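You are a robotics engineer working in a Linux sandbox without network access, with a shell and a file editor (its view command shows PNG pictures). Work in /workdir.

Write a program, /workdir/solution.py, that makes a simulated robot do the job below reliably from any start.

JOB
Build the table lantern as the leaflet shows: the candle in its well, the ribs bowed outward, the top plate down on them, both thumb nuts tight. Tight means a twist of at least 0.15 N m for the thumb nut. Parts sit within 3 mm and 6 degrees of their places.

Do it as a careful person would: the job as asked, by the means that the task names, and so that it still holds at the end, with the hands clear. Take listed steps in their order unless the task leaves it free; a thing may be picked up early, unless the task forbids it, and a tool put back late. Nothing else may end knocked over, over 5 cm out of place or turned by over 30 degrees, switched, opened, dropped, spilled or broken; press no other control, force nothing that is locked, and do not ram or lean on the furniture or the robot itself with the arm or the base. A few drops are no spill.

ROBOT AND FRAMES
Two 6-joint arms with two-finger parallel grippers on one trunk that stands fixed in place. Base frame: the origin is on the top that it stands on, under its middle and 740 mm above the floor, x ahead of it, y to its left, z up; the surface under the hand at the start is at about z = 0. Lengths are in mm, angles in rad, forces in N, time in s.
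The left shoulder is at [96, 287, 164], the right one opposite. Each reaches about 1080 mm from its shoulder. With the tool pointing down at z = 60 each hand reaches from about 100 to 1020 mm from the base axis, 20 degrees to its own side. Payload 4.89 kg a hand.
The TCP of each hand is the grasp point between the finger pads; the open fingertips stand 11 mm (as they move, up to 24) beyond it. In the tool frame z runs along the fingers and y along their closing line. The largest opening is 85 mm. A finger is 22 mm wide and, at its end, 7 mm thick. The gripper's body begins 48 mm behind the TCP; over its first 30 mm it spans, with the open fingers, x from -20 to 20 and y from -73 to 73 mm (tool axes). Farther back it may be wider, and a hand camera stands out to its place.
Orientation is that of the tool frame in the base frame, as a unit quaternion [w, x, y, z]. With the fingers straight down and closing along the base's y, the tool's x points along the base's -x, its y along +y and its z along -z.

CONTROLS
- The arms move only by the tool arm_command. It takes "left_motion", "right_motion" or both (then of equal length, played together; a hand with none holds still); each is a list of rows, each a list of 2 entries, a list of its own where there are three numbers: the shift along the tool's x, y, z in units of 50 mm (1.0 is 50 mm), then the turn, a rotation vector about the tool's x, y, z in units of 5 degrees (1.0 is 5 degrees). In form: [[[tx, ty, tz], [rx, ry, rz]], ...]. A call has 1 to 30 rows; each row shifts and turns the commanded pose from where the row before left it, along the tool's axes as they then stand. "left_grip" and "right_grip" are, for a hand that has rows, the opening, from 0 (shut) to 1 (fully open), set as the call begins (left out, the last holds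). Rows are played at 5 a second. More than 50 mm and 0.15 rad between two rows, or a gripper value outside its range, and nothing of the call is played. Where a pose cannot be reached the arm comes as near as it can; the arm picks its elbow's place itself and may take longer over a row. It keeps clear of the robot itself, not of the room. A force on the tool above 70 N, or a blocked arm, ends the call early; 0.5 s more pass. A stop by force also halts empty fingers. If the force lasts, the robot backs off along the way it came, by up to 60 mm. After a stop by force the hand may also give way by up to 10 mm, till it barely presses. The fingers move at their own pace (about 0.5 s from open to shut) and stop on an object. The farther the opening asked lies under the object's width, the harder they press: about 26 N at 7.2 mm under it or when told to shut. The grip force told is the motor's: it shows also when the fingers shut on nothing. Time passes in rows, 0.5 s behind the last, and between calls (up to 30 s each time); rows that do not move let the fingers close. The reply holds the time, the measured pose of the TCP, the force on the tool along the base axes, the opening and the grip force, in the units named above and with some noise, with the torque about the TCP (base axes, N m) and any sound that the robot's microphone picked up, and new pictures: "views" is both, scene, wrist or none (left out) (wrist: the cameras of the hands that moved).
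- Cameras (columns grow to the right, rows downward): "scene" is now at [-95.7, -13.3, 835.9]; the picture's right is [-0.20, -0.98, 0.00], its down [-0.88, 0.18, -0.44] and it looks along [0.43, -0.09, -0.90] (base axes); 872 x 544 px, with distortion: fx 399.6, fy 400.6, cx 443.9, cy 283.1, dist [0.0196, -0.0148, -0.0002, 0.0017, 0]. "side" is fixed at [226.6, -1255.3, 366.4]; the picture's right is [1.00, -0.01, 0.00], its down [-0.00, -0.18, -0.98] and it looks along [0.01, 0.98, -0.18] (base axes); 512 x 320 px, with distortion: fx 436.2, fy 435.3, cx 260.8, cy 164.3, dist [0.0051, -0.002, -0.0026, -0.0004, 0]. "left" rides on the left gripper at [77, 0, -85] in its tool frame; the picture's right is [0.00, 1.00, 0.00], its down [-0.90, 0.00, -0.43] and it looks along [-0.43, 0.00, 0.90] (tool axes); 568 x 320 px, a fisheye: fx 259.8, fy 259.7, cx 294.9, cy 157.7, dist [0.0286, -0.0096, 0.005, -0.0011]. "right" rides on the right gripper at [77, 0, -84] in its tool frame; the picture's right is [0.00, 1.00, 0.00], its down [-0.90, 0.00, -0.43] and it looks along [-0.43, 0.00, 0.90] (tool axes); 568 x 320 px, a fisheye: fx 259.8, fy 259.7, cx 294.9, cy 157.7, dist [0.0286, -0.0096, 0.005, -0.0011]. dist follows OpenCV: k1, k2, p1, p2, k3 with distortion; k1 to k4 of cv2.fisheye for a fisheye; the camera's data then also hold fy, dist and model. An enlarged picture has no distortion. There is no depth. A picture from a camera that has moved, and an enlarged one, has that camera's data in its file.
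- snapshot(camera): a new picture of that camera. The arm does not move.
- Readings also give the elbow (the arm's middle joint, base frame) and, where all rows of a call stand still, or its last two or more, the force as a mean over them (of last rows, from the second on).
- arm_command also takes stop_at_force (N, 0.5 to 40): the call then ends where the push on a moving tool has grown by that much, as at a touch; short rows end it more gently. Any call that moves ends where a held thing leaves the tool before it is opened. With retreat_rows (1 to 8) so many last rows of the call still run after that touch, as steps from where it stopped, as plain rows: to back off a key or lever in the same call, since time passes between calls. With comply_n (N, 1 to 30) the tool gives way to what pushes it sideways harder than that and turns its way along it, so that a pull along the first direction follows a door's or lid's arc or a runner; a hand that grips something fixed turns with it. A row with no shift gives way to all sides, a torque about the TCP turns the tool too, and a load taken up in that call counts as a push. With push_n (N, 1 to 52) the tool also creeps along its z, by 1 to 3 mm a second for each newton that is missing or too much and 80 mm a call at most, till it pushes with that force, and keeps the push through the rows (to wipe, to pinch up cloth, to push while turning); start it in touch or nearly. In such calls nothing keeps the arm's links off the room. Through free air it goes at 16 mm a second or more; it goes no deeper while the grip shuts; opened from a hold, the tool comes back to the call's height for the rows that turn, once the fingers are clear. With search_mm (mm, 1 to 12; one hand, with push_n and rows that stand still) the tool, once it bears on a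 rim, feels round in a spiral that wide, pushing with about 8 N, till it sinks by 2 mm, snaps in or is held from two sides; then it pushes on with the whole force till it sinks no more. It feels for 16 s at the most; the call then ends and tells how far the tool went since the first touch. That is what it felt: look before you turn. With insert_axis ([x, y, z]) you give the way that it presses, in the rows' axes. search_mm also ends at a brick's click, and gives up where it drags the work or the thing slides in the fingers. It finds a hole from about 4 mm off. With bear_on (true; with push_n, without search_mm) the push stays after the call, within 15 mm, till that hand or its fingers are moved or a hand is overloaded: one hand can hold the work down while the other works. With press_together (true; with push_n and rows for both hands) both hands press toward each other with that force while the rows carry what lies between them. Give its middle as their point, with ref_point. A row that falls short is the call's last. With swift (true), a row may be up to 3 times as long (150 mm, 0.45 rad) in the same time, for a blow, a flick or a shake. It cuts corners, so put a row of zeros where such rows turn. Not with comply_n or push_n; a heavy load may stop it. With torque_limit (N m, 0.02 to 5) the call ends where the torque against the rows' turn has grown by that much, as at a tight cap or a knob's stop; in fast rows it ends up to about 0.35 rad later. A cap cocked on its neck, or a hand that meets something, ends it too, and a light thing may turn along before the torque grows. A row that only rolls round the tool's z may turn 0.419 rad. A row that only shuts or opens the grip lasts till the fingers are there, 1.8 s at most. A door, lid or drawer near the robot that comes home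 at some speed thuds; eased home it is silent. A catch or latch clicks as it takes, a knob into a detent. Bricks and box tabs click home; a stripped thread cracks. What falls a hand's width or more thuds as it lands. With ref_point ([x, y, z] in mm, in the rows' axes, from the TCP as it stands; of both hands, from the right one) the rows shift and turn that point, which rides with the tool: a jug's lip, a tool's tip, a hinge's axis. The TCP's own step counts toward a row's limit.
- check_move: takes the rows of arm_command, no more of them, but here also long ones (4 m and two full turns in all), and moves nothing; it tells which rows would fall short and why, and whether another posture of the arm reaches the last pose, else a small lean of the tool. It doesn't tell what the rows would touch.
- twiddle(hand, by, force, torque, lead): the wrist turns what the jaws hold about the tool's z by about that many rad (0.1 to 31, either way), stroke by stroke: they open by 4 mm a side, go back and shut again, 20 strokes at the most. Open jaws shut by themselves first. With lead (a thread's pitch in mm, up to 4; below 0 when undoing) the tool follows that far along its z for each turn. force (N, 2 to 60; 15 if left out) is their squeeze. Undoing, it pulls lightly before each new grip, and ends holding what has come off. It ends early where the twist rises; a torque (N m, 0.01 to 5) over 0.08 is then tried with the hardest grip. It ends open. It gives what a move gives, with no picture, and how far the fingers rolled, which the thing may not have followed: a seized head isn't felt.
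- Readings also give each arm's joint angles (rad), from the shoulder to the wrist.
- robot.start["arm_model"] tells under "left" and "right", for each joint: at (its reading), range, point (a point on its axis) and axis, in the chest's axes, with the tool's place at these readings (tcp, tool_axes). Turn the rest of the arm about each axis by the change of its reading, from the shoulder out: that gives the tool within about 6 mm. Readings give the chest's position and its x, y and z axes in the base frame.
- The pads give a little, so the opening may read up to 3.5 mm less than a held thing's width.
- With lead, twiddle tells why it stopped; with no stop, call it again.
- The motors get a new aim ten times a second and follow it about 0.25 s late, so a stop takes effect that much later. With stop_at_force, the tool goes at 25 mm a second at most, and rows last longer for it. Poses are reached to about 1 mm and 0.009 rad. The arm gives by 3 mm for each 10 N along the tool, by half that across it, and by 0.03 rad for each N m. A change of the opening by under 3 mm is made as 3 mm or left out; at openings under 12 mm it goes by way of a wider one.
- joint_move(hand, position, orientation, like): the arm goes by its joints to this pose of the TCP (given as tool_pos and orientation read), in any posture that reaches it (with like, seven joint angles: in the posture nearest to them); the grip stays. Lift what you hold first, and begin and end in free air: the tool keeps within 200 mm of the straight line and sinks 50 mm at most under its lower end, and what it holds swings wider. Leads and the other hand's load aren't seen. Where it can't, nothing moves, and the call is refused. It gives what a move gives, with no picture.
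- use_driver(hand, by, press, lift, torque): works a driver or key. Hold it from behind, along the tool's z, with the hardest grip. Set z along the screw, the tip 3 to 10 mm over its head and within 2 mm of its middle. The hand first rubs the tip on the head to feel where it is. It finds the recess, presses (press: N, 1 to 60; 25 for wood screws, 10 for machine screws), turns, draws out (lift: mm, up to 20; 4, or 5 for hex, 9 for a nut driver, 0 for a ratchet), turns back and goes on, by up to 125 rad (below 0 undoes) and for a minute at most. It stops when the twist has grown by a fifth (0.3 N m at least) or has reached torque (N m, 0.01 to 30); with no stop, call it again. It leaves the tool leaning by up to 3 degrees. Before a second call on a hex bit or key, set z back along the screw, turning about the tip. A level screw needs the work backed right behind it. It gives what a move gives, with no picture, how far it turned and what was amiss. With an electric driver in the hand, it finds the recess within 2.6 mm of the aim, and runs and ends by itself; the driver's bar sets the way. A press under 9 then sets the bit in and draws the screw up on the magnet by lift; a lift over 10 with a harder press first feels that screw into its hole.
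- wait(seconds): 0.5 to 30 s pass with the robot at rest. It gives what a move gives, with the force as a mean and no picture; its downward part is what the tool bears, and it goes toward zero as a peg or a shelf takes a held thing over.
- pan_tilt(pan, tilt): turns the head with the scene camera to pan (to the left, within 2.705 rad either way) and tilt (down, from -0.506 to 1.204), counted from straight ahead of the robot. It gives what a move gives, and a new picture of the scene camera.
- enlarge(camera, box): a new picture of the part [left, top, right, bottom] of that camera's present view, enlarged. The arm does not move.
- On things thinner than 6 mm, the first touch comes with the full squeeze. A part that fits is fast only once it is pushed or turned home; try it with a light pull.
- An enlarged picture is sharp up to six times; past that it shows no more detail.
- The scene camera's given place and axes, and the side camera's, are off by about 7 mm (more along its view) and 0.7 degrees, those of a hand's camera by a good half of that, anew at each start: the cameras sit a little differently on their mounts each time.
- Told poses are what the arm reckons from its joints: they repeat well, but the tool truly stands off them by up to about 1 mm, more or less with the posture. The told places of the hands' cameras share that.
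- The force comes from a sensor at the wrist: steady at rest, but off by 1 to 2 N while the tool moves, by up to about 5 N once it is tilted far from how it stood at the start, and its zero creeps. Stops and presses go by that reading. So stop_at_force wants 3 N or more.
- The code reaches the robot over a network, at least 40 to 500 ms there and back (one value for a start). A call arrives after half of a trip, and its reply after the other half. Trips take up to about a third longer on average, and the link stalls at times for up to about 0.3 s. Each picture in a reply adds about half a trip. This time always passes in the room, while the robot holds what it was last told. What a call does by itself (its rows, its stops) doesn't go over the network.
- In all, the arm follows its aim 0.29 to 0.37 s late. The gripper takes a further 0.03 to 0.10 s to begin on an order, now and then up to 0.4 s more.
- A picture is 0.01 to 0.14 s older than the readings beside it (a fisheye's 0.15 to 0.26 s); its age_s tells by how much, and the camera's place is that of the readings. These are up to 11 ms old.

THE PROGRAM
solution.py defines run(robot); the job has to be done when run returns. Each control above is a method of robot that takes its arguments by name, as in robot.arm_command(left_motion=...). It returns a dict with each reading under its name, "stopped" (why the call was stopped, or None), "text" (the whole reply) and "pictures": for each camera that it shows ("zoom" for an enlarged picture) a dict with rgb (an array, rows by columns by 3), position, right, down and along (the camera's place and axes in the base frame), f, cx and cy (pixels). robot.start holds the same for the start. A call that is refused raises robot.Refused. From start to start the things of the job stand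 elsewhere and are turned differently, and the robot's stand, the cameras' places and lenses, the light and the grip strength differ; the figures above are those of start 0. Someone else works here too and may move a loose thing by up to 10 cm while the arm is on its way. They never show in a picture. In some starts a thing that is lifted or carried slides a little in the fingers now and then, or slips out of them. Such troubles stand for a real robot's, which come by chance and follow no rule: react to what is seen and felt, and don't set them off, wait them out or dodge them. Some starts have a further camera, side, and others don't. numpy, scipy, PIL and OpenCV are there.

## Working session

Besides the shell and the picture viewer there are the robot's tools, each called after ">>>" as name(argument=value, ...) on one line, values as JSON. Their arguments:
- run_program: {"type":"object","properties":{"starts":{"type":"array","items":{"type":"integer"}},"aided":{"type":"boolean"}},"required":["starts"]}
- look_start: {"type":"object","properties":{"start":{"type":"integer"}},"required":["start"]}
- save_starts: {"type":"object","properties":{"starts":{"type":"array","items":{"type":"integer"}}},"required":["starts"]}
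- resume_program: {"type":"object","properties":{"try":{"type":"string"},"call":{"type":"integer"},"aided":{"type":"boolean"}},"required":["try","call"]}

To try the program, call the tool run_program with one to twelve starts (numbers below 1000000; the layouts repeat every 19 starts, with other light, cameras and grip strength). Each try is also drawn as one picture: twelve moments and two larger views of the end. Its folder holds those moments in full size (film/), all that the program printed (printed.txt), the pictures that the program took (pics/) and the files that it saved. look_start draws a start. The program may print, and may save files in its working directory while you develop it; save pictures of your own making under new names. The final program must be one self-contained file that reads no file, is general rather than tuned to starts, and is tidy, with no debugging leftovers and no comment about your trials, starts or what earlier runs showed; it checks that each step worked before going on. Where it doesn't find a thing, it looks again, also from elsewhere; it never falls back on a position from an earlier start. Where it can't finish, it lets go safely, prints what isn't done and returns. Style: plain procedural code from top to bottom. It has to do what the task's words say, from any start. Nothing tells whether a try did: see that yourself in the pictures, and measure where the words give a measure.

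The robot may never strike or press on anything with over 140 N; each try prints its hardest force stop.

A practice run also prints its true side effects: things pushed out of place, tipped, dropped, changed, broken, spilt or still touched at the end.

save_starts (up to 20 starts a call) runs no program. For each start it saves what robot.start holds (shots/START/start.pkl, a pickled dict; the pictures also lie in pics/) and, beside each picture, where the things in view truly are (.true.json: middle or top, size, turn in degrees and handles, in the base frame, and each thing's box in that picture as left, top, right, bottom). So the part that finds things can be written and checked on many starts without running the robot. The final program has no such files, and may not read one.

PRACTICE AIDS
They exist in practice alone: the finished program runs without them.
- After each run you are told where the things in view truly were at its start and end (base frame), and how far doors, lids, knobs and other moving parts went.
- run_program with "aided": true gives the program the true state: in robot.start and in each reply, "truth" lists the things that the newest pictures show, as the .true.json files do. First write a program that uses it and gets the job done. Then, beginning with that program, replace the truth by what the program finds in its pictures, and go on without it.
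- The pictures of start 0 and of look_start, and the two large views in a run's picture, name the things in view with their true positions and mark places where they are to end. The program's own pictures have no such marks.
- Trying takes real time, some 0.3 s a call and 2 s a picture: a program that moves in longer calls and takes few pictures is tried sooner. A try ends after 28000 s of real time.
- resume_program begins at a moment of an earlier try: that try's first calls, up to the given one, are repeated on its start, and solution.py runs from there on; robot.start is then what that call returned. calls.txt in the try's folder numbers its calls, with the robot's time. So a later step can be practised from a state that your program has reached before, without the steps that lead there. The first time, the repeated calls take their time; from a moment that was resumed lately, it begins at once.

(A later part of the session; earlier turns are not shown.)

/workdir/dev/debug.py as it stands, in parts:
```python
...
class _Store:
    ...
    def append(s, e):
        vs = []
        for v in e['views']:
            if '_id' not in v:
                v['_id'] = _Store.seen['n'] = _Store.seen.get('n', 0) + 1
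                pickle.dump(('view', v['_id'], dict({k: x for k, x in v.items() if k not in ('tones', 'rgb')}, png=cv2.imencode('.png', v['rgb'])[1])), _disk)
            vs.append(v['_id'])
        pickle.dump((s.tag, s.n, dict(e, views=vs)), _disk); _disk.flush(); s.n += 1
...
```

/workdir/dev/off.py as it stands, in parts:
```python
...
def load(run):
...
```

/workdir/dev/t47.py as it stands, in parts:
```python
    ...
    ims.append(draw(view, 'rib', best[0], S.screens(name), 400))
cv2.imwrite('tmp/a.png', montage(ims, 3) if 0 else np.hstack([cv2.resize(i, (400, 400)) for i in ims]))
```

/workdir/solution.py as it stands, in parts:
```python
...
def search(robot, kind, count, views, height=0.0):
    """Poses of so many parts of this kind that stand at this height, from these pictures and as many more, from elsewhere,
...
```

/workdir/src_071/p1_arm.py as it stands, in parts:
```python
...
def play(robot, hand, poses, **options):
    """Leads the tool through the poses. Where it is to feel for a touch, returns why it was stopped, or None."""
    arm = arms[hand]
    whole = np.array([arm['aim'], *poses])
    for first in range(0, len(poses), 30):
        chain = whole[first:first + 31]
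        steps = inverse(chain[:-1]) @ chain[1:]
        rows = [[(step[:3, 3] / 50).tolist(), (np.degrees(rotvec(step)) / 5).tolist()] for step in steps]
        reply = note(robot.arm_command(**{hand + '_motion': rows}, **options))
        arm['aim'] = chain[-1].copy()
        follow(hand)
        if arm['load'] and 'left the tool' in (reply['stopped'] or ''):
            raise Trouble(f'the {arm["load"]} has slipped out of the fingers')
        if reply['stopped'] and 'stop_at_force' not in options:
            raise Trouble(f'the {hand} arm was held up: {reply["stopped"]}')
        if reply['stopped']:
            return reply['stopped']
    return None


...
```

```bash
cd /workdir && cmp solution.py tmp/solution_071.py && cmp solution.py runs/071_start1023/solution.py && echo "solution.py is the version that ran" ; ls runs | tail -13 | tr '\n' ' '; for s in 1013 1016 1021; do echo; echo == $s; cat runs/071_start$s/printed.txt; ls runs/071_start$s/film | tr '\n' ' '; done
```

```text
solution.py is the version that ran
070_start209 071_start1012 071_start1013 071_start1014 071_start1015 071_start1016 071_start1017 071_start1018 071_start1019 071_start1020 071_start1021 071_start1022 071_start1023 
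== 1013
the rib 4 has slipped out of the fingers
the rib 4 has slipped out of the fingers
the hands cannot meet to pass the rib 4
the hands cannot meet to pass the rib 4
the hands cannot meet to pass the rib 4
the rib 4 is not in the fingers
The lantern is built.
00_0s.png 01_43s.png 02_101s.png 03_150s.png 04_219s.png 05_334s.png 06_482s.png 07_682s.png 08_937s.png 09_1099s.png 10_1287s.png 11_1488s.png 
== 1016
cannot see how the rib 2 sits in the fingers
cannot see how the rib 2 sits in the fingers
the rib 2 is not in the fingers
the left arm has no free way
the left arm has no free way
the left arm has no free way
The lantern is built.
00_0s.png 01_39s.png 02_105s.png 03_159s.png 04_226s.png 05_337s.png 06_430s.png 07_605s.png 08_842s.png 09_1040s.png 10_1219s.png 11_1356s.png 
== 1021
the nut 1 does not go home
The lantern is built.
00_0s.png 01_37s.png 02_90s.png 03_117s.png 04_182s.png 05_259s.png 06_360s.png 07_495s.png 08_683s.png 09_805s.png 10_942s.png 11_1067s.png 
```

View /workdir/runs/071_start1016/film.png

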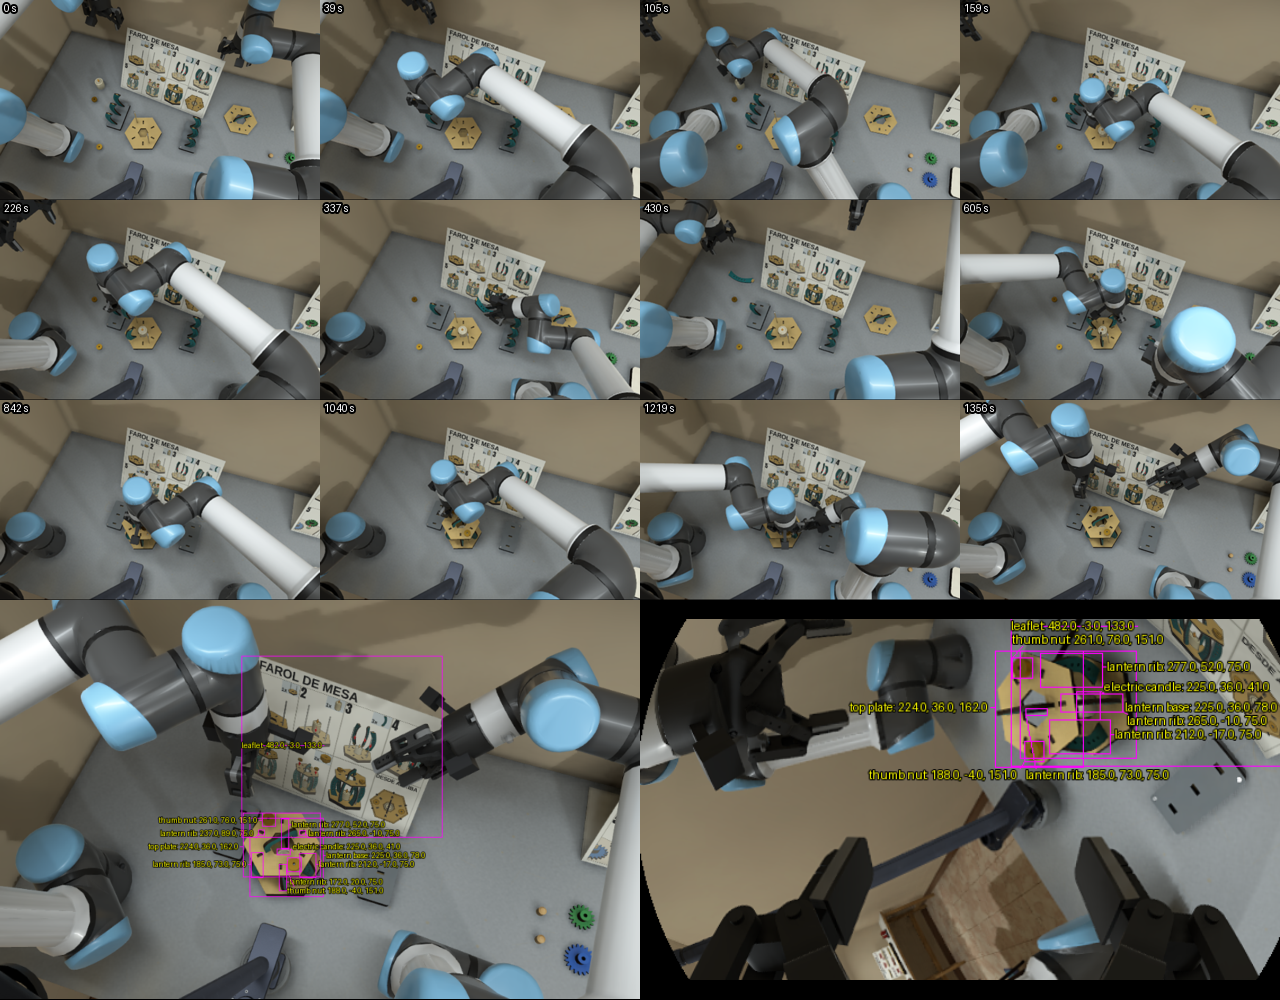

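```bash
cd /workdir && awk '$2>150 && $2<380' runs/071_start1016/calls.txt | tr '\n' ';' | sed 's/ s / /g; s/arm_command/a/g' | cut -c1-2500; echo; ls runs/071_start1016/pics/*.png | sed 's/.*\///; s/.png//' | tr '\n' ' ' | cut -c1-1500
```

```text
61 151.4 a;62 153.6 a;63 155.1 a;64 155.4 enlarge;65 155.8 enlarge;66 159.5 a;67 161.5 a;68 165.4 a;69 165.7 enlarge;70 167.2 a;71 168.5 a;72 171.6 a;73 173.1 a;74 173.4 enlarge;75 175.5 a;76 177.2 a;77 182.0 a;78 182.2 enlarge;79 182.6 enlarge;80 185.5 a;81 185.7 enlarge;82 186.1 enlarge;83 187.7 a;84 187.9 enlarge;85 191.6 a;86 191.8 enlarge;87 193.5 a;88 195.4 a;89 196.8 a;90 197.0 enlarge;91 197.4 enlarge;92 200.2 a;93 202.6 a;94 205.0 a;95 205.2 enlarge;96 206.7 a;97 209.8 a;98 211.3 a;99 211.6 enlarge;100 213.7 a;101 215.5 a;102 217.1 a;103 217.3 enlarge;104 224.1 a;105 226.2 a;106 228.0 a;107 228.3 enlarge;108 235.0 a;109 237.0 a;110 242.9 a;111 244.2 a;112 246.1 a;113 248.1 a;114 250.0 a;115 250.2 snapshot;116 254.7 a;117 254.9 snapshot;118 259.4 a;119 259.6 snapshot;120 271.2 a;121 271.4 enlarge;122 275.9 a;123 276.1 enlarge;124 280.6 a;125 280.8 enlarge;126 301.1 a;127 307.5 a;128 309.5 a;129 309.7 enlarge;130 311.2 a;131 312.5 a;132 315.7 a;133 317.2 a;134 317.5 enlarge;135 325.6 a;136 327.3 a;137 337.1 a;138 337.3 enlarge;139 340.5 a;140 345.6 a;141 348.1 a;142 354.1 a;143 354.3 enlarge;144 357.6 a;145 362.2 a;146 364.6 a;147 371.0 a;148 371.2 enlarge;149 375.6 a;

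000_left 000_right 000_scene 000_side 004_left 005_right 008_left 011_right 013_zoom 015_right 017_zoom 018_right 021_zoom 022_right 024_zoom 025_right 028_zoom 029_right 033_zoom 034_left 037_zoom 038_left 040_zoom 041_left 044_zoom 045_left 047_zoom 048_left 054_zoom 061_zoom 067_zoom 068_zoom 070_zoom 071_zoom 074_zoom 076_zoom 081_zoom 082_zoom 087_zoom 093_zoom 098_zoom 099_zoom 101_zoom 102_zoom 104_zoom 107_zoom 111_zoom 112_zoom 117_zoom 121_zoom 126_zoom 131_zoom 140_right 142_right 145_right 147_zoom 150_zoom 152_zoom 157_zoom 163_zoom 168_zoom 173_zoom 179_zoom 191_right 193_right 197_left 200_zoom 202_zoom 204_zoom 208_zoom 213_zoom 219_zoom 222_zoom 229_zoom 233_zoom 234_zoom 236_zoom 237_zoom 239_zoom 242_zoom 246_zoom 247_zoom 252_zoom 256_zoom 260_zoom 261_zoom 263_zoom 264_zoom 266_zoom 269_zoom 274_zoom 275_zoom 279_zoom 284_zoom 288_zoom 289_zoom 291_zoom 292_zoom 295_zoom 298_zoom 302_zoom 303_zoom 306_zoom 310_zoom 314_zoom 315_zoom 318_zoom 319_zoom 321_zoom 324_zoom 328_zoom 329_zoom 332_zoom 337_zoom 342_zoom 343_zoom 345_zoom 346_zoom 348_zoom 353_zoom 357_zoom 358_zoom 361_zoom 365_zoom 371_zoom 372_zoom 374_zoom 375_zoom 377_zoom 379_zoom 383_zoom 384_zoom 389_zoom 394_zoom 399_zoom 400_zoom 402_zoom 403_zoom 405_zoom 408_zoom 411_zoom 412_zoom 414_zoom 415_zoom 417_zoom 419_zoom 423_zoom 424_zoom 428_zoom 433_zoom 438_zoom 439_zoom 441_zoom 442_zoom 444_zoom 446_zoom 450_zoom 451_zoom 454_zoom 455_zoom 463_zoom 472_zoom 479_zoom 487_zoom 494_zoom 5
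```

```bash
cd /workdir && cat > tmp/m.py <<'EOF'
import sys, cv2, numpy as np, glob
run, nums = sys.argv[1], sys.argv[2:]
ims = []
for n in nums:
    f = glob.glob(f'runs/{run}/pics/{int(n):03d}_*.png')[0]
    im = cv2.imread(f); k = 400 / max(im.shape[:2]); im = cv2.resize(im, None, fx=k, fy=k)
    c = np.zeros((400, 400, 3), np.uint8); c[:im.shape[0], :im.shape[1]] = im
    cv2.putText(c, n, (4, 20), 0, 0.7, (0, 255, 255), 2); ims.append(c)
while len(ims) % 4: ims.append(0 * ims[0])
cv2.imwrite('tmp/a.png', np.vstack([np.hstack(ims[i:i + 4]) for i in range(0, len(ims), 4)]))
EOF
python3 tmp/m.py 071_start1016 117 121 126 131 140 147 157 163
```

```text
(no output)
```

View /workdir/tmp/a.png

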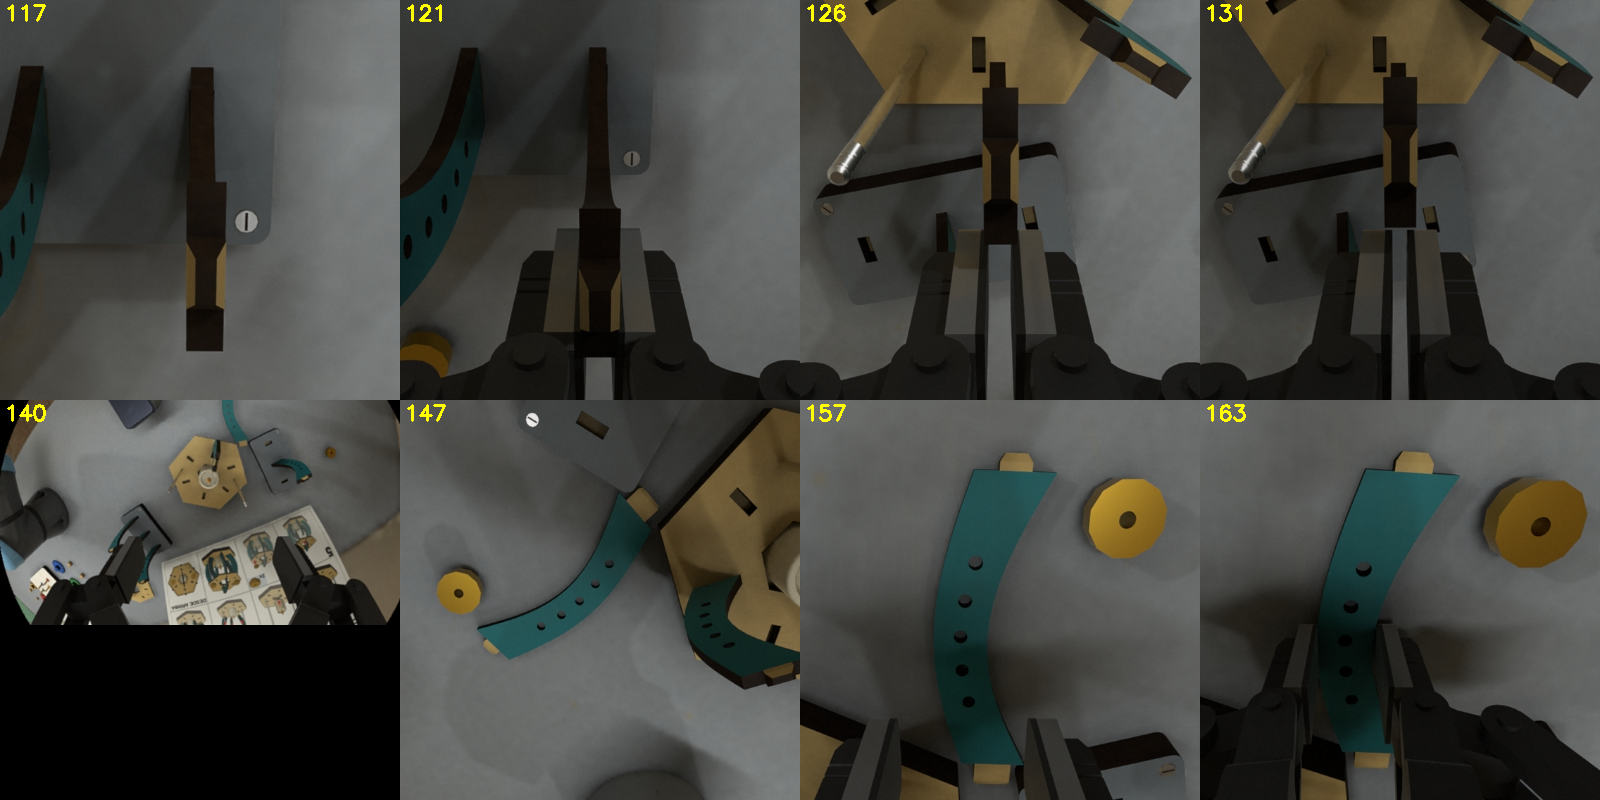

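```bash
cd /workdir && awk '$2>380 && $2<720' runs/071_start1021/calls.txt | tr '\n' ';' | sed 's/ s / /g; s/arm_command/a/g; s/enlarge/e/g' | cut -c1-3000; echo; ls runs/071_start1021/pics/*.png | sed 's/.*\///; s/.png//; s/_zoom//' | awk '$1+0>260' | tr '\n' ' ' | cut -c1-1500
```

```text
212 380.3 a;213 386.6 a;214 386.7 e;215 386.9 e;216 389.4 a;217 389.4 e;218 389.6 e;219 390.8 a;220 390.9 e;221 394.4 a;222 394.5 e;223 395.9 a;224 397.6 a;225 398.7 a;226 398.8 e;227 398.9 e;228 400.5 a;229 403.3 a;230 403.3 e;231 404.6 a;232 405.7 a;233 406.8 a;234 409.6 a;235 410.9 a;236 411.0 e;237 412.8 a;238 414.3 a;239 421.6 a;240 422.9 a;241 423.0 e;242 423.1 e;243 425.6 a;244 425.7 e;245 425.9 e;246 427.1 a;247 427.2 e;248 431.8 a;249 431.9 e;250 433.3 a;251 435.0 a;252 436.1 a;253 436.2 e;254 436.3 e;255 438.6 a;256 446.0 a;257 450.9 a;258 451.0 e;259 452.4 a;260 453.5 a;261 456.3 a;262 457.6 a;263 457.7 e;264 459.6 a;265 461.1 a;266 463.7 a;267 463.8 e;268 464.9 e;269 467.4 a;270 467.4 e;271 468.5 e;272 469.7 a;273 469.8 e;274 474.5 a;275 474.6 e;276 476.0 a;277 477.7 a;278 479.2 a;279 479.3 e;280 479.5 e;281 483.8 a;282 486.6 a;283 486.6 e;284 487.9 a;285 490.8 a;286 492.1 a;287 492.2 e;288 493.9 a;289 495.4 a;290 497.9 a;291 498.0 e;292 499.4 e;293 501.9 a;294 502.0 e;295 502.1 e;296 503.4 a;297 503.5 e;298 504.7 a;299 507.3 a;300 507.4 e;301 508.8 a;302 510.5 a;303 511.6 a;304 511.7 e;305 511.9 e;306 516.6 a;307 520.8 a;308 526.5 a;309 526.6 e;310 528.1 a;311 530.9 a;312 532.2 a;313 532.3 e;314 534.1 a;315 535.6 a;316 543.4 a;317 548.6 a;318 549.9 a;319 551.6 a;320 552.7 a;321 554.8 a;322 554.9 snapshot;323 559.9 a;324 559.9 snapshot;325 563.5 a;326 563.5 snapshot;327 567.5 a;328 567.6 e;329 571.8 a;330 571.9 e;331 576.1 a;332 576.1 e;333 583.2 a;334 585.0 a;335 585.1 e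;336 586.4 a;337 587.5 a;338 588.6 a;339 589.7 a;340 590.8 a;341 593.6 a;342 595.0 a;343 595.0 e;344 596.8 a;345 598.3 a;346 601.7 a;347 601.8 e;348 601.9 e;349 604.5 a;350 604.5 e;351 604.7 e;352 605.9 a;353 606.0 e;354 607.2 a;355 608.3 a;356 609.8 a;357 609.9 e;358 611.9 a;359 612.0 e;360 612.1 e;361 613.6 a;362 613.6 e;363 613.8 e;364 615.0 a;365 615.1 e;366 616.3 a;367 617.9 a;368 617.9 e;369 619.9 a;370 620.0 e;371 620.1 e;372 621.6 a;373 621.7 e;374 621.9 e;375 623.1 a;376 623.2 e;377 624.4 a;378 625.5 a;379 627.0 a;380 627.1 e;381 629.1 a;382 629.1 e;383 629.3 e;384 630.8 a;385 630.9 e;386 631.3 e;387 632.5 a;388 632.6 e;389 634.2 a;390 634.2 e;391 636.0 a;392 636.1 e;393 636.2 e;394 637.7 a;395 637.8 e;396 638.0 e;397 639.2 a;398 639.3 e;399 640.5 a;400 642.0 a;401 642.1 e;402 644.1 a;403 644.1 e;404 644.3 e;405 645.8 a;406 645.9 e;407 646.0 e;408 647.3 a;409 647.3 e;410 648.8 a;411 648.9 e;412 650.7 a;413 650.7 e;414 650.9 e;415 652.4 a;416 652.6 e;417 652.8 e;418 654.0 a;419 654.1 e;420 655.6 a;421 655.7 e;422 657.7 a;423 657.8 e;424 658.0 e;425 659.6 a;426 659.7 e;427 659.8 e;428 661.1 a;429 661.1 e;430 662.3 a;431 663.8 a;432 663.9 e;433 665.6 a;434 666.9 a;435 668.7 a;436 672.8 a;437 672.9 e;438 673.0 e;439 675.5 a;440 675.6 e;441 675.8 e;442 677.0 a;443 677.1 e;444 679.7 a;445 679.7 e;446 681.1 a;447 683.0 a;448 684.1 a;449 684.2 e;450 684.4 e;451 685.8 a;452 691.2 a;453 691.2 e;454 691.4 e;455 694.8 a;456 696.1 a;457 701.2 a;458 703.0 a;459 704.1 a;460

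262 263 266 272 278 279 281 282 284 286 290 291 296 301 305 306 308 309 312 314 318 319 322 326 331 332 334 335 337 340 344 345 350 354 364_right 366_right 368_right 370 372 374 378 386 390 391 393 394 396 400 402 403 405 406 408 412 414 415 417 418 420 424 426 427 429 430 432 434 436 437 439 440 442 445 447 448 450 451 453 456 458 459 461 462 464 466 468 469 471 472 474 477 482 483 485 486 488 490 495 496 499 500 507 515 524 531 539 546 555 559 560 568 576 583 590 597 610 620 629 636 640 655 659 
```

```bash
cd /workdir && python3 tmp/m.py 071_start1021 350 354 370 378 386 390 396 400 412 424 434 474 482 488 490 496; python3 - <<'EOF'
import json,glob
for n in (386,390,396,400,402,408,412,420,424,432,434,474,482,488,490):
    p=json.load(open(glob.glob(f'/workdir/runs/071_start1021/pics/{n:03d}_*.json')[0])); print(n,p['position'],p['right'],p['along'])
EOF
```

```text
386 [486.3, -246.8, 112.2] [-0.858, -0.5136, -0.0051] [-0.2182, 0.3735, -0.9016]
390 [245.1, 46.0, 312.5] [-0.3532, -0.9355, -0.0096] [-0.402, 0.1611, -0.9013]
396 [252.1, 56.5, 269.9] [-0.3535, -0.9354, -0.01] [-0.4011, 0.1611, -0.9018]
400 [250.8, 56.7, 267.4] [-0.3536, -0.9353, -0.0096] [-0.4012, 0.1609, -0.9018]
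402 [251.1, 56.7, 288.9] [-0.3538, -0.9353, -0.0103] [-0.401, 0.1617, -0.9017]
408 [250.5, 55.9, 270.7] [-0.3537, -0.9353, -0.01] [-0.401, 0.1612, -0.9018]
412 [251.3, 56.3, 267.0] [-0.3539, -0.9353, -0.0098] [-0.4008, 0.1611, -0.9019]
420 [250.2, 55.8, 269.9] [-0.3538, -0.9353, -0.0101] [-0.4012, 0.1614, -0.9017]
424 [249.5, 54.9, 268.1] [-0.3538, -0.9353, -0.0101] [-0.4007, 0.1614, -0.9019]
432 [252.1, 58.1, 269.6] [-0.3539, -0.9352, -0.0098] [-0.4011, 0.1612, -0.9018]
434 [252.2, 58.0, 268.0] [-0.3539, -0.9353, -0.0102] [-0.4009, 0.1615, -0.9018]
474 [253.7, 59.7, 269.9] [-0.3537, -0.9353, -0.01] [-0.4011, 0.1613, -0.9017]
482 [112.6, 42.4, 312.0] [-0.6338, 0.7735, -0.0052] [0.3399, 0.2724, -0.9002]
488 [118.8, 35.5, 269.1] [-0.6343, 0.7732, -0.0054] [0.3401, 0.2726, -0.9]
490 [118.7, 35.3, 259.9] [-0.6342, 0.7732, -0.0038] [0.3393, 0.2739, -0.8999]
```

View /workdir/tmp/a.png

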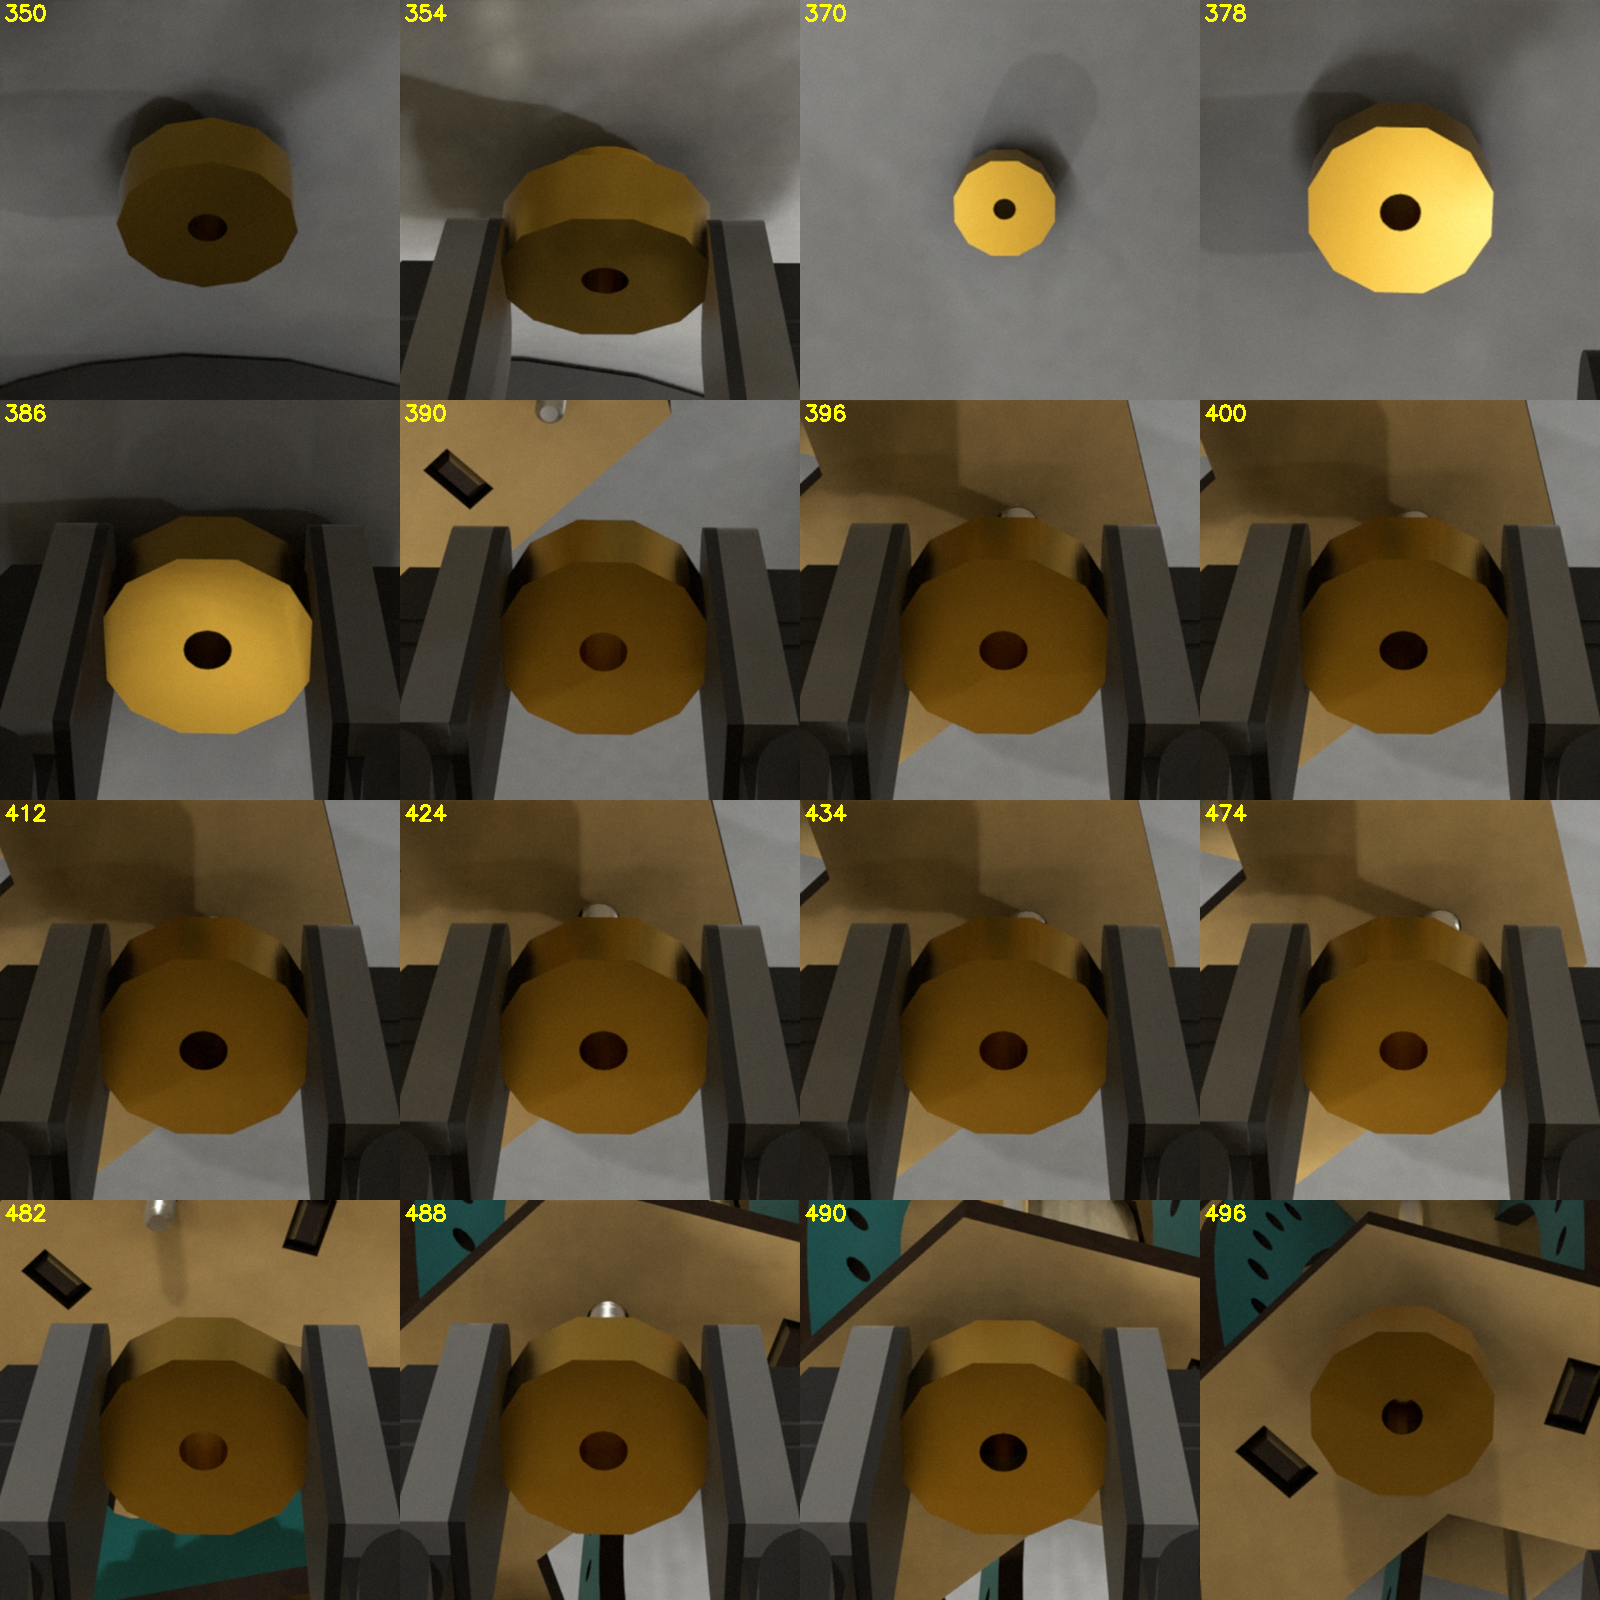

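```bash
cd /workdir && python3 - <<'EOF'
import ast, re
src = open('solution.py').read(); tree = ast.parse(src)
names = [n.name for n in tree.body if isinstance(n, (ast.FunctionDef, ast.ClassDef))]
names += [x.id for n in tree.body if isinstance(n, ast.Assign) for t in n.targets for x in ast.walk(t) if isinstance(x, ast.Name)]
print('unused:', [n for n in names if len(re.findall(r'\b' + n + r'\b', src)) < 2])
print('twice defined:', {n for n in names if names.count(n) > 1})
print('prints:', [l.strip() for l in src.split('\n') if 'print(' in l])
print('suspect words:', [l.strip() for l in src.split('\n') if re.search(r'truth|debug|trial|TODO|open\(|pickle|sleep', l)])
EOF
```

```text
unused: []
twice defined: set()
prints: ['print(trouble)', "print('Not done: ' + ', '.join(step[0] for step in to_do()) if to_do() else 'The lantern is built.')"]
suspect words: []
```

>>> run_program(starts=[1024,1025,1026,1027,1028,1029,1030])

```text
start 1024: the program ran to its end; ended at 1231 s after 575 calls; force stops 0; side effects: none; picture: runs/072_start1024/film.png
truly, at the start (base frame, mm): lantern base middle [207.0, 102.0, 78.0], turned -168.0 degrees; electric candle middle [276.0, 358.0, 35.0], turned 29.0 degrees; lantern rib middle [220.0, 226.0, 75.0], turned 90.0 degrees; lantern rib middle [265.0, 226.0, 75.0], turned 90.0 degrees; lantern rib middle [310.0, 226.0, 75.0], turned 90.0 degrees; lantern rib middle [220.0, -127.0, 75.0], turned -90.0 degrees; lantern rib middle [265.0, -127.0, 75.0], turned -90.0 degrees; lantern rib middle [310.0, -127.0, 75.0], turned -90.0 degrees; top plate middle [274.0, -270.0, 24.0], turned 96.0 degrees; thumb nut middle [67.0, 126.0, 8.0], turned -50.0 degrees; thumb nut middle [274.0, 432.0, 8.0], turned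 -92.0 degrees; leaflet middle [513.0, 69.0, 133.0], turned -88.0 degrees
truly, at the end (base frame, mm): lantern base middle [209.0, 100.0, 78.0], turned -173.0 degrees; electric candle middle [208.0, 101.0, 41.0], turned 23.0 degrees; lantern rib middle [202.0, 155.0, 75.0], turned 97.0 degrees; lantern rib middle [159.0, 122.0, 75.0], turned 157.0 degrees; lantern rib middle [253.0, 133.0, 75.0], turned 37.0 degrees; lantern rib middle [216.0, 46.0, 75.0], turned -83.0 degrees; lantern rib middle [260.0, 79.0, 75.0], turned -23.0 degrees; lantern rib middle [166.0, 67.0, 75.0], turned -143.0 degrees; top plate middle [209.0, 101.0, 162.0], turned -173.0 degrees; thumb nut middle [156.0, 94.0, 151.0], turned -37.0 degrees; thumb nut middle [263.0, 107.0, 151.0], turned -125.0 degrees; leaflet middle [513.0, 69.0, 133.0], turned -88.0 degrees
the rib 1 has slipped out of the fingers
the nut 1 is not in the fingers
The lantern is built.

start 1025: the program ran to its end; ended at 1087 s after 539 calls; force stops 0; side effects: none; picture: runs/072_start1025/film.png
truly, at the start (base frame, mm): lantern base middle [251.0, -22.0, 78.0], turned -131.0 degrees; electric candle middle [105.0, 166.0, 35.0], turned -116.0 degrees; lantern rib middle [270.0, 176.0, 75.0], turned 90.0 degrees; lantern rib middle [315.0, 176.0, 75.0], turned 90.0 degrees; lantern rib middle [360.0, 176.0, 75.0], turned 90.0 degrees; lantern rib middle [270.0, -177.0, 75.0], turned -90.0 degrees; lantern rib middle [315.0, -177.0, 75.0], turned -90.0 degrees; lantern rib middle [360.0, -177.0, 75.0], turned -90.0 degrees; top plate middle [249.0, -379.0, 24.0], turned -23.0 degrees; thumb nut middle [313.0, 249.0, 8.0], turned 160.0 degrees; thumb nut middle [533.0, 270.0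, 8.0], turned 39.0 degrees; leaflet middle [542.0, -4.0, 133.0], turned -89.0 degrees; axle cap middle [340.0, -520.0, 9.0], turned -90.0 degrees
truly, at the end (base frame, mm): lantern base middle [249.0, -32.0, 78.0], turned -134.0 degrees; electric candle middle [250.0, -32.0, 41.0], turned -159.0 degrees; lantern rib middle [262.0, 21.0, 75.0], turned 76.0 degrees; lantern rib middle [197.0, -48.0, 75.0], turned -164.0 degrees; lantern rib middle [210.0, 5.0, 75.0], turned 136.0 degrees; lantern rib middle [237.0, -85.0, 75.0], turned -104.0 degrees; lantern rib middle [302.0, -17.0, 75.0], turned 17.0 degrees; lantern rib middle [289.0, -70.0, 75.0], turned -44.0 degrees; top plate middle [250.0, -32.0, 162.0], turned 46.0 degrees; thumb nut middle [287.0, 7.0, 151.0], turned -179.0 degrees; thumb nut middle [212.0, -71.0, 151.0], turned -82.0 degrees; leaflet middle [542.0, -4.0, 133.0], turned -89.0 degrees
no room to take the nut 1
The lantern is built.

start 1026: the program ran to its end; ended at 1007 s after 531 calls; force stops 0; side effects: none; picture: runs/072_start1026/film.png
truly, at the start (base frame, mm): lantern base middle [242.0, 20.0, 78.0], turned -153.0 degrees; electric candle middle [393.0, 296.0, 35.0], turned 33.0 degrees; lantern rib middle [270.0, 226.0, 75.0], turned 90.0 degrees; lantern rib middle [315.0, 226.0, 75.0], turned 90.0 degrees; lantern rib middle [360.0, 226.0, 75.0], turned 90.0 degrees; lantern rib middle [270.0, -127.0, 75.0], turned -90.0 degrees; lantern rib middle [315.0, -127.0, 75.0], turned -90.0 degrees; lantern rib middle [360.0, -127.0, 75.0], turned -90.0 degrees; top plate middle [242.0, -310.0, 24.0], turned 177.0 degrees; thumb nut middle [170.0, 161.0, 8.0], turned -126.0 degrees; thumb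 nut middle [184.0, 228.0, 8.0], turned -90.0 degrees; leaflet middle [543.0, -7.0, 133.0], turned -87.0 degrees
truly, at the end (base frame, mm): lantern base middle [246.0, 20.0, 78.0], turned -154.0 degrees; electric candle middle [246.0, 20.0, 41.0], turned -16.0 degrees; lantern rib middle [270.0, -29.0, 75.0], turned -64.0 degrees; lantern rib middle [301.0, 17.0, 75.0], turned -4.0 degrees; lantern rib middle [216.0, -25.0, 75.0], turned -124.0 degrees; lantern rib middle [277.0, 66.0, 75.0], turned 56.0 degrees; lantern rib middle [222.0, 69.0, 75.0], turned 116.0 degrees; lantern rib middle [192.0, 24.0, 75.0], turned 176.0 degrees; top plate middle [246.0, 21.0, 162.0], turned -154.0 degrees; thumb nut middle [198.0, -4.0, 151.0], turned 171.0 degrees; thumb nut middle [295.0, 44.0, 151.0], turned -59.0 degrees; leaflet middle [543.0, -7.0, 133.0], turned -87.0 degrees
the nut 2 is not in the fingers
the left arm has no free way
the left arm has no free way
The lantern is built.

start 1027: the program ran to its end; ended at 912 s after 504 calls; force stops 0; side effects: none; picture: runs/072_start1027/film.png
truly, at the start (base frame, mm): lantern base middle [253.0, 64.0, 78.0], turned -133.0 degrees; electric candle middle [449.0, 237.0, 35.0], turned 85.0 degrees; lantern rib middle [320.0, 226.0, 75.0], turned 90.0 degrees; lantern rib middle [365.0, 226.0, 75.0], turned 90.0 degrees; lantern rib middle [410.0, 226.0, 75.0], turned 90.0 degrees; lantern rib middle [320.0, -127.0, 75.0], turned -90.0 degrees; lantern rib middle [365.0, -127.0, 75.0], turned -90.0 degrees; lantern rib middle [410.0, -127.0, 75.0], turned -90.0 degrees; top plate middle [262.0, -285.0, 24.0], turned 76.0 degrees; thumb nut middle [431.0, 361.0, 8.0], turned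 -83.0 degrees; thumb nut middle [202.0, 225.0, 8.0], turned 94.0 degrees; leaflet middle [587.0, -25.0, 133.0], turned -79.0 degrees
truly, at the end (base frame, mm): lantern base middle [260.0, 71.0, 78.0], turned -136.0 degrees; electric candle middle [260.0, 71.0, 41.0], turned 17.0 degrees; lantern rib middle [222.0, 111.0, 75.0], turned 134.0 degrees; lantern rib middle [275.0, 124.0, 75.0], turned 74.0 degrees; lantern rib middle [207.0, 58.0, 75.0], turned -165.0 degrees; lantern rib middle [245.0, 19.0, 75.0], turned -106.0 degrees; lantern rib middle [313.0, 85.0, 75.0], turned 14.0 degrees; lantern rib middle [298.0, 32.0, 75.0], turned -46.0 degrees; top plate middle [260.0, 72.0, 162.0], turned -136.0 degrees; thumb nut middle [222.0, 34.0, 151.0], turned -172.0 degrees; thumb nut middle [299.0, 109.0, 151.0], turned 141.0 degrees; leaflet middle [587.0, -25.0, 133.0], turned -79.0 degrees
The lantern is built.

start 1028: the program ran to its end; ended at 952 s after 486 calls; force stops 0; side effects: none; picture: runs/072_start1028/film.png
truly, at the start (base frame, mm): lantern base middle [265.0, 156.0, 78.0], turned -17.0 degrees; electric candle middle [462.0, 222.0, 35.0], turned 6.0 degrees; lantern rib middle [320.0, 327.0, 75.0], turned 90.0 degrees; lantern rib middle [365.0, 327.0, 75.0], turned 90.0 degrees; lantern rib middle [410.0, 327.0, 75.0], turned 90.0 degrees; lantern rib middle [320.0, -27.0, 75.0], turned -90.0 degrees; lantern rib middle [365.0, -27.0, 75.0], turned -90.0 degrees; lantern rib middle [410.0, -27.0, 75.0], turned -90.0 degrees; top plate middle [488.0, -180.0, 24.0], turned 10.0 degrees; thumb nut middle [490.0, 320.0, 8.0], turned 140.0 degrees; thumb nut middle [310.0, 469.0, 8.0], turned -127.0 degrees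; axle cap middle [390.0, -370.0, 9.0], turned -90.0 degrees; green gear middle [405.0, -455.0, 10.0], turned 180.0 degrees; leaflet middle [629.0, -650.0, 133.0], turned -90.0 degrees; axle cap middle [330.0, -375.0, 9.0], turned -90.0 degrees
truly, at the end (base frame, mm): lantern base middle [270.0, 157.0, 78.0], turned -16.0 degrees; electric candle middle [270.0, 156.0, 41.0], turned -26.0 degrees; lantern rib middle [255.0, 104.0, 75.0], turned -106.0 degrees; lantern rib middle [323.0, 170.0, 75.0], turned 14.0 degrees; lantern rib middle [232.0, 196.0, 75.0], turned 134.0 degrees; lantern rib middle [285.0, 209.0, 75.0], turned 74.0 degrees; lantern rib middle [217.0, 144.0, 75.0], turned -167.0 degrees; lantern rib middle [308.0, 118.0, 75.0], turned -46.0 degrees; top plate middle [270.0, 156.0, 162.0], turned -16.0 degrees; thumb nut middle [322.0, 142.0, 151.0], turned 132.0 degrees; thumb nut middle [218.0, 172.0, 151.0], turned -159.0 degrees; leaflet middle [624.0, 149.0, 133.0], turned -91.0 degrees
The lantern is built.

start 1029: the program ran to its end; ended at 910 s after 474 calls; force stops 0; side effects: none; picture: runs/072_start1029/film.png
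truly, at the start (base frame, mm): lantern base middle [356.0, 98.0, 78.0], turned 14.0 degrees; electric candle middle [494.0, 271.0, 35.0], turned -176.0 degrees; lantern rib middle [320.0, 226.0, 75.0], turned 90.0 degrees; lantern rib middle [365.0, 226.0, 75.0], turned 90.0 degrees; lantern rib middle [410.0, 226.0, 75.0], turned 90.0 degrees; lantern rib middle [320.0, -127.0, 75.0], turned -90.0 degrees; lantern rib middle [365.0, -127.0, 75.0], turned -90.0 degrees; lantern rib middle [410.0, -127.0, 75.0], turned -90.0 degrees; top plate middle [408.0, -316.0, 24.0], turned 160.0 degrees; thumb nut middle [188.0, 57.0, 8.0], turned -177.0 degrees; thumb nut middle [187.0, 238.0, 8.0], turned -62.0 degrees; leaflet middle [575.0, 8.0, 133.0], turned -93.0 degrees
truly, at the end (base frame, mm): lantern base middle [363.0, 99.0, 78.0], turned 13.0 degrees; electric candle middle [362.0, 99.0, 41.0], turned 152.0 degrees; lantern rib middle [403.0, 137.0, 75.0], turned 43.0 degrees; lantern rib middle [311.0, 115.0, 75.0], turned 164.0 degrees; lantern rib middle [350.0, 152.0, 75.0], turned 103.0 degrees; lantern rib middle [375.0, 46.0, 75.0], turned -77.0 degrees; lantern rib middle [415.0, 84.0, 75.0], turned -17.0 degrees; lantern rib middle [323.0, 62.0, 75.0], turned -137.0 degrees; top plate middle [362.0, 100.0, 162.0], turned -167.0 degrees; thumb nut middle [310.0, 87.0, 151.0], turned -146.0 degrees; thumb nut middle [415.0, 112.0, 151.0], turned -114.0 degrees; leaflet middle [575.0, 8.0, 133.0], turned -93.0 degrees
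The lantern is built.

start 1030: the program ran to its end; ended at 1234 s after 634 calls; force stops 0; side effects: none; picture: runs/072_start1030/film.png
truly, at the start (base frame, mm): lantern base middle [162.0, 113.0, 78.0], turned -175.0 degrees; electric candle middle [162.0, 271.0, 35.0], turned -66.0 degrees; lantern rib middle [220.0, 327.0, 75.0], turned 90.0 degrees; lantern rib middle [265.0, 327.0, 75.0], turned 90.0 degrees; lantern rib middle [310.0, 327.0, 75.0], turned 90.0 degrees; lantern rib middle [220.0, -27.0, 75.0], turned -90.0 degrees; lantern rib middle [265.0, -27.0, 75.0], turned -90.0 degrees; lantern rib middle [310.0, -27.0, 75.0], turned -90.0 degrees; top plate middle [353.0, -237.0, 24.0], turned 137.0 degrees; thumb nut middle [234.0, 535.0, 8.0], turned -165.0 degrees; thumb nut middle [245.0, 249.0, 8.0], turned -176.0 degrees; axle cap middle [290.0, -370.0, 9.0], turned -90.0 degrees; green gear middle [305.0, -455.0, 10.0], turned 180.0 degrees; axle cap middle [230.0, -375.0, 9.0], turned -90.0 degrees; leaflet middle [529.0, -650.0, 133.0], turned -90.0 degrees; leaflet middle [521.0, 109.0, 133.0], turned -92.0 degrees
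truly, at the end (base frame, mm): lantern base middle [162.0, 109.0, 78.0], turned -176.0 degrees; electric candle middle [163.0, 109.0, 41.0], turned -105.0 degrees; lantern rib middle [166.0, 54.0, 75.0], turned -86.0 degrees; lantern rib middle [211.0, 85.0, 75.0], turned -26.0 degrees; lantern rib middle [117.0, 79.0, 75.0], turned -146.0 degrees; lantern rib middle [114.0, 133.0, 75.0], turned 153.0 degrees; lantern rib middle [159.0, 163.0, 75.0], turned 93.0 degrees; lantern rib middle [208.0, 139.0, 75.0], turned 33.0 degrees; top plate middle [163.0, 109.0, 162.0], turned -177.0 degrees; thumb nut middle [109.0, 106.0, 151.0], turned -61.0 degrees; thumb nut middle [216.0, 112.0, 151.0], turned -137.0 degrees; leaflet middle [521.0, 109.0, 133.0], turned -92.0 degrees
the base does not show clearly to the right hand
the rib 4 has slipped out of the fingers
the nut 2 has slipped out of the fingers
The lantern is built.
```

View /workdir/runs/072_start1030/film.png

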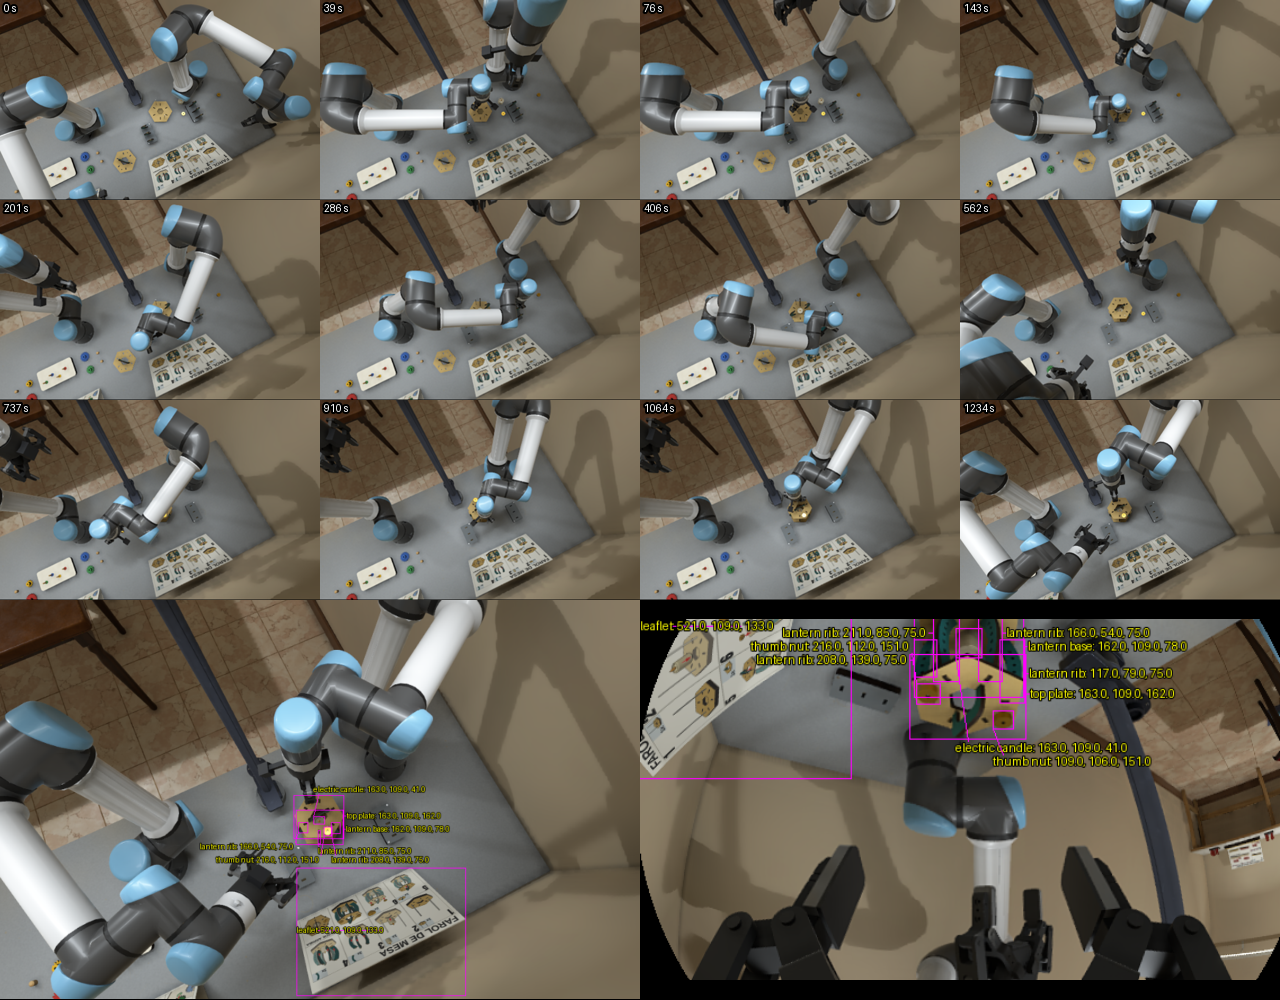

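```bash
cd /workdir && cmp solution.py runs/072_start1030/solution.py && echo same && for d in runs/071_* runs/072_*; do echo "$d: $(grep -v 'is built' $d/printed.txt | tr '\n' ';')"; done
```

```text
same
runs/071_start1012: 
runs/071_start1013: the rib 4 has slipped out of the fingers;the rib 4 has slipped out of the fingers;the hands cannot meet to pass the rib 4;the hands cannot meet to pass the rib 4;the hands cannot meet to pass the rib 4;the rib 4 is not in the fingers;
runs/071_start1014: 
runs/071_start1015: 
runs/071_start1016: cannot see how the rib 2 sits in the fingers;cannot see how the rib 2 sits in the fingers;the rib 2 is not in the fingers;the left arm has no free way;the left arm has no free way;the left arm has no free way;
runs/071_start1017: 
runs/071_start1018: the rib 4 has slipped out of the fingers;
runs/071_start1019: the top is not where it was;no room to take the nut 2;
runs/071_start1020: 
runs/071_start1021: the nut 1 does not go home;
runs/071_start1022: 
runs/071_start1023: 
runs/072_start1024: the rib 1 has slipped out of the fingers;the nut 1 is not in the fingers;
runs/072_start1025: no room to take the nut 1;
runs/072_start1026: the nut 2 is not in the fingers;the left arm has no free way;the left arm has no free way;
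runs/072_start1027: 
runs/072_start1028: 
runs/072_start1029: 
runs/072_start1030: the base does not show clearly to the right hand;the rib 4 has slipped out of the fingers;the nut 2 has slipped out of the fingers;
```

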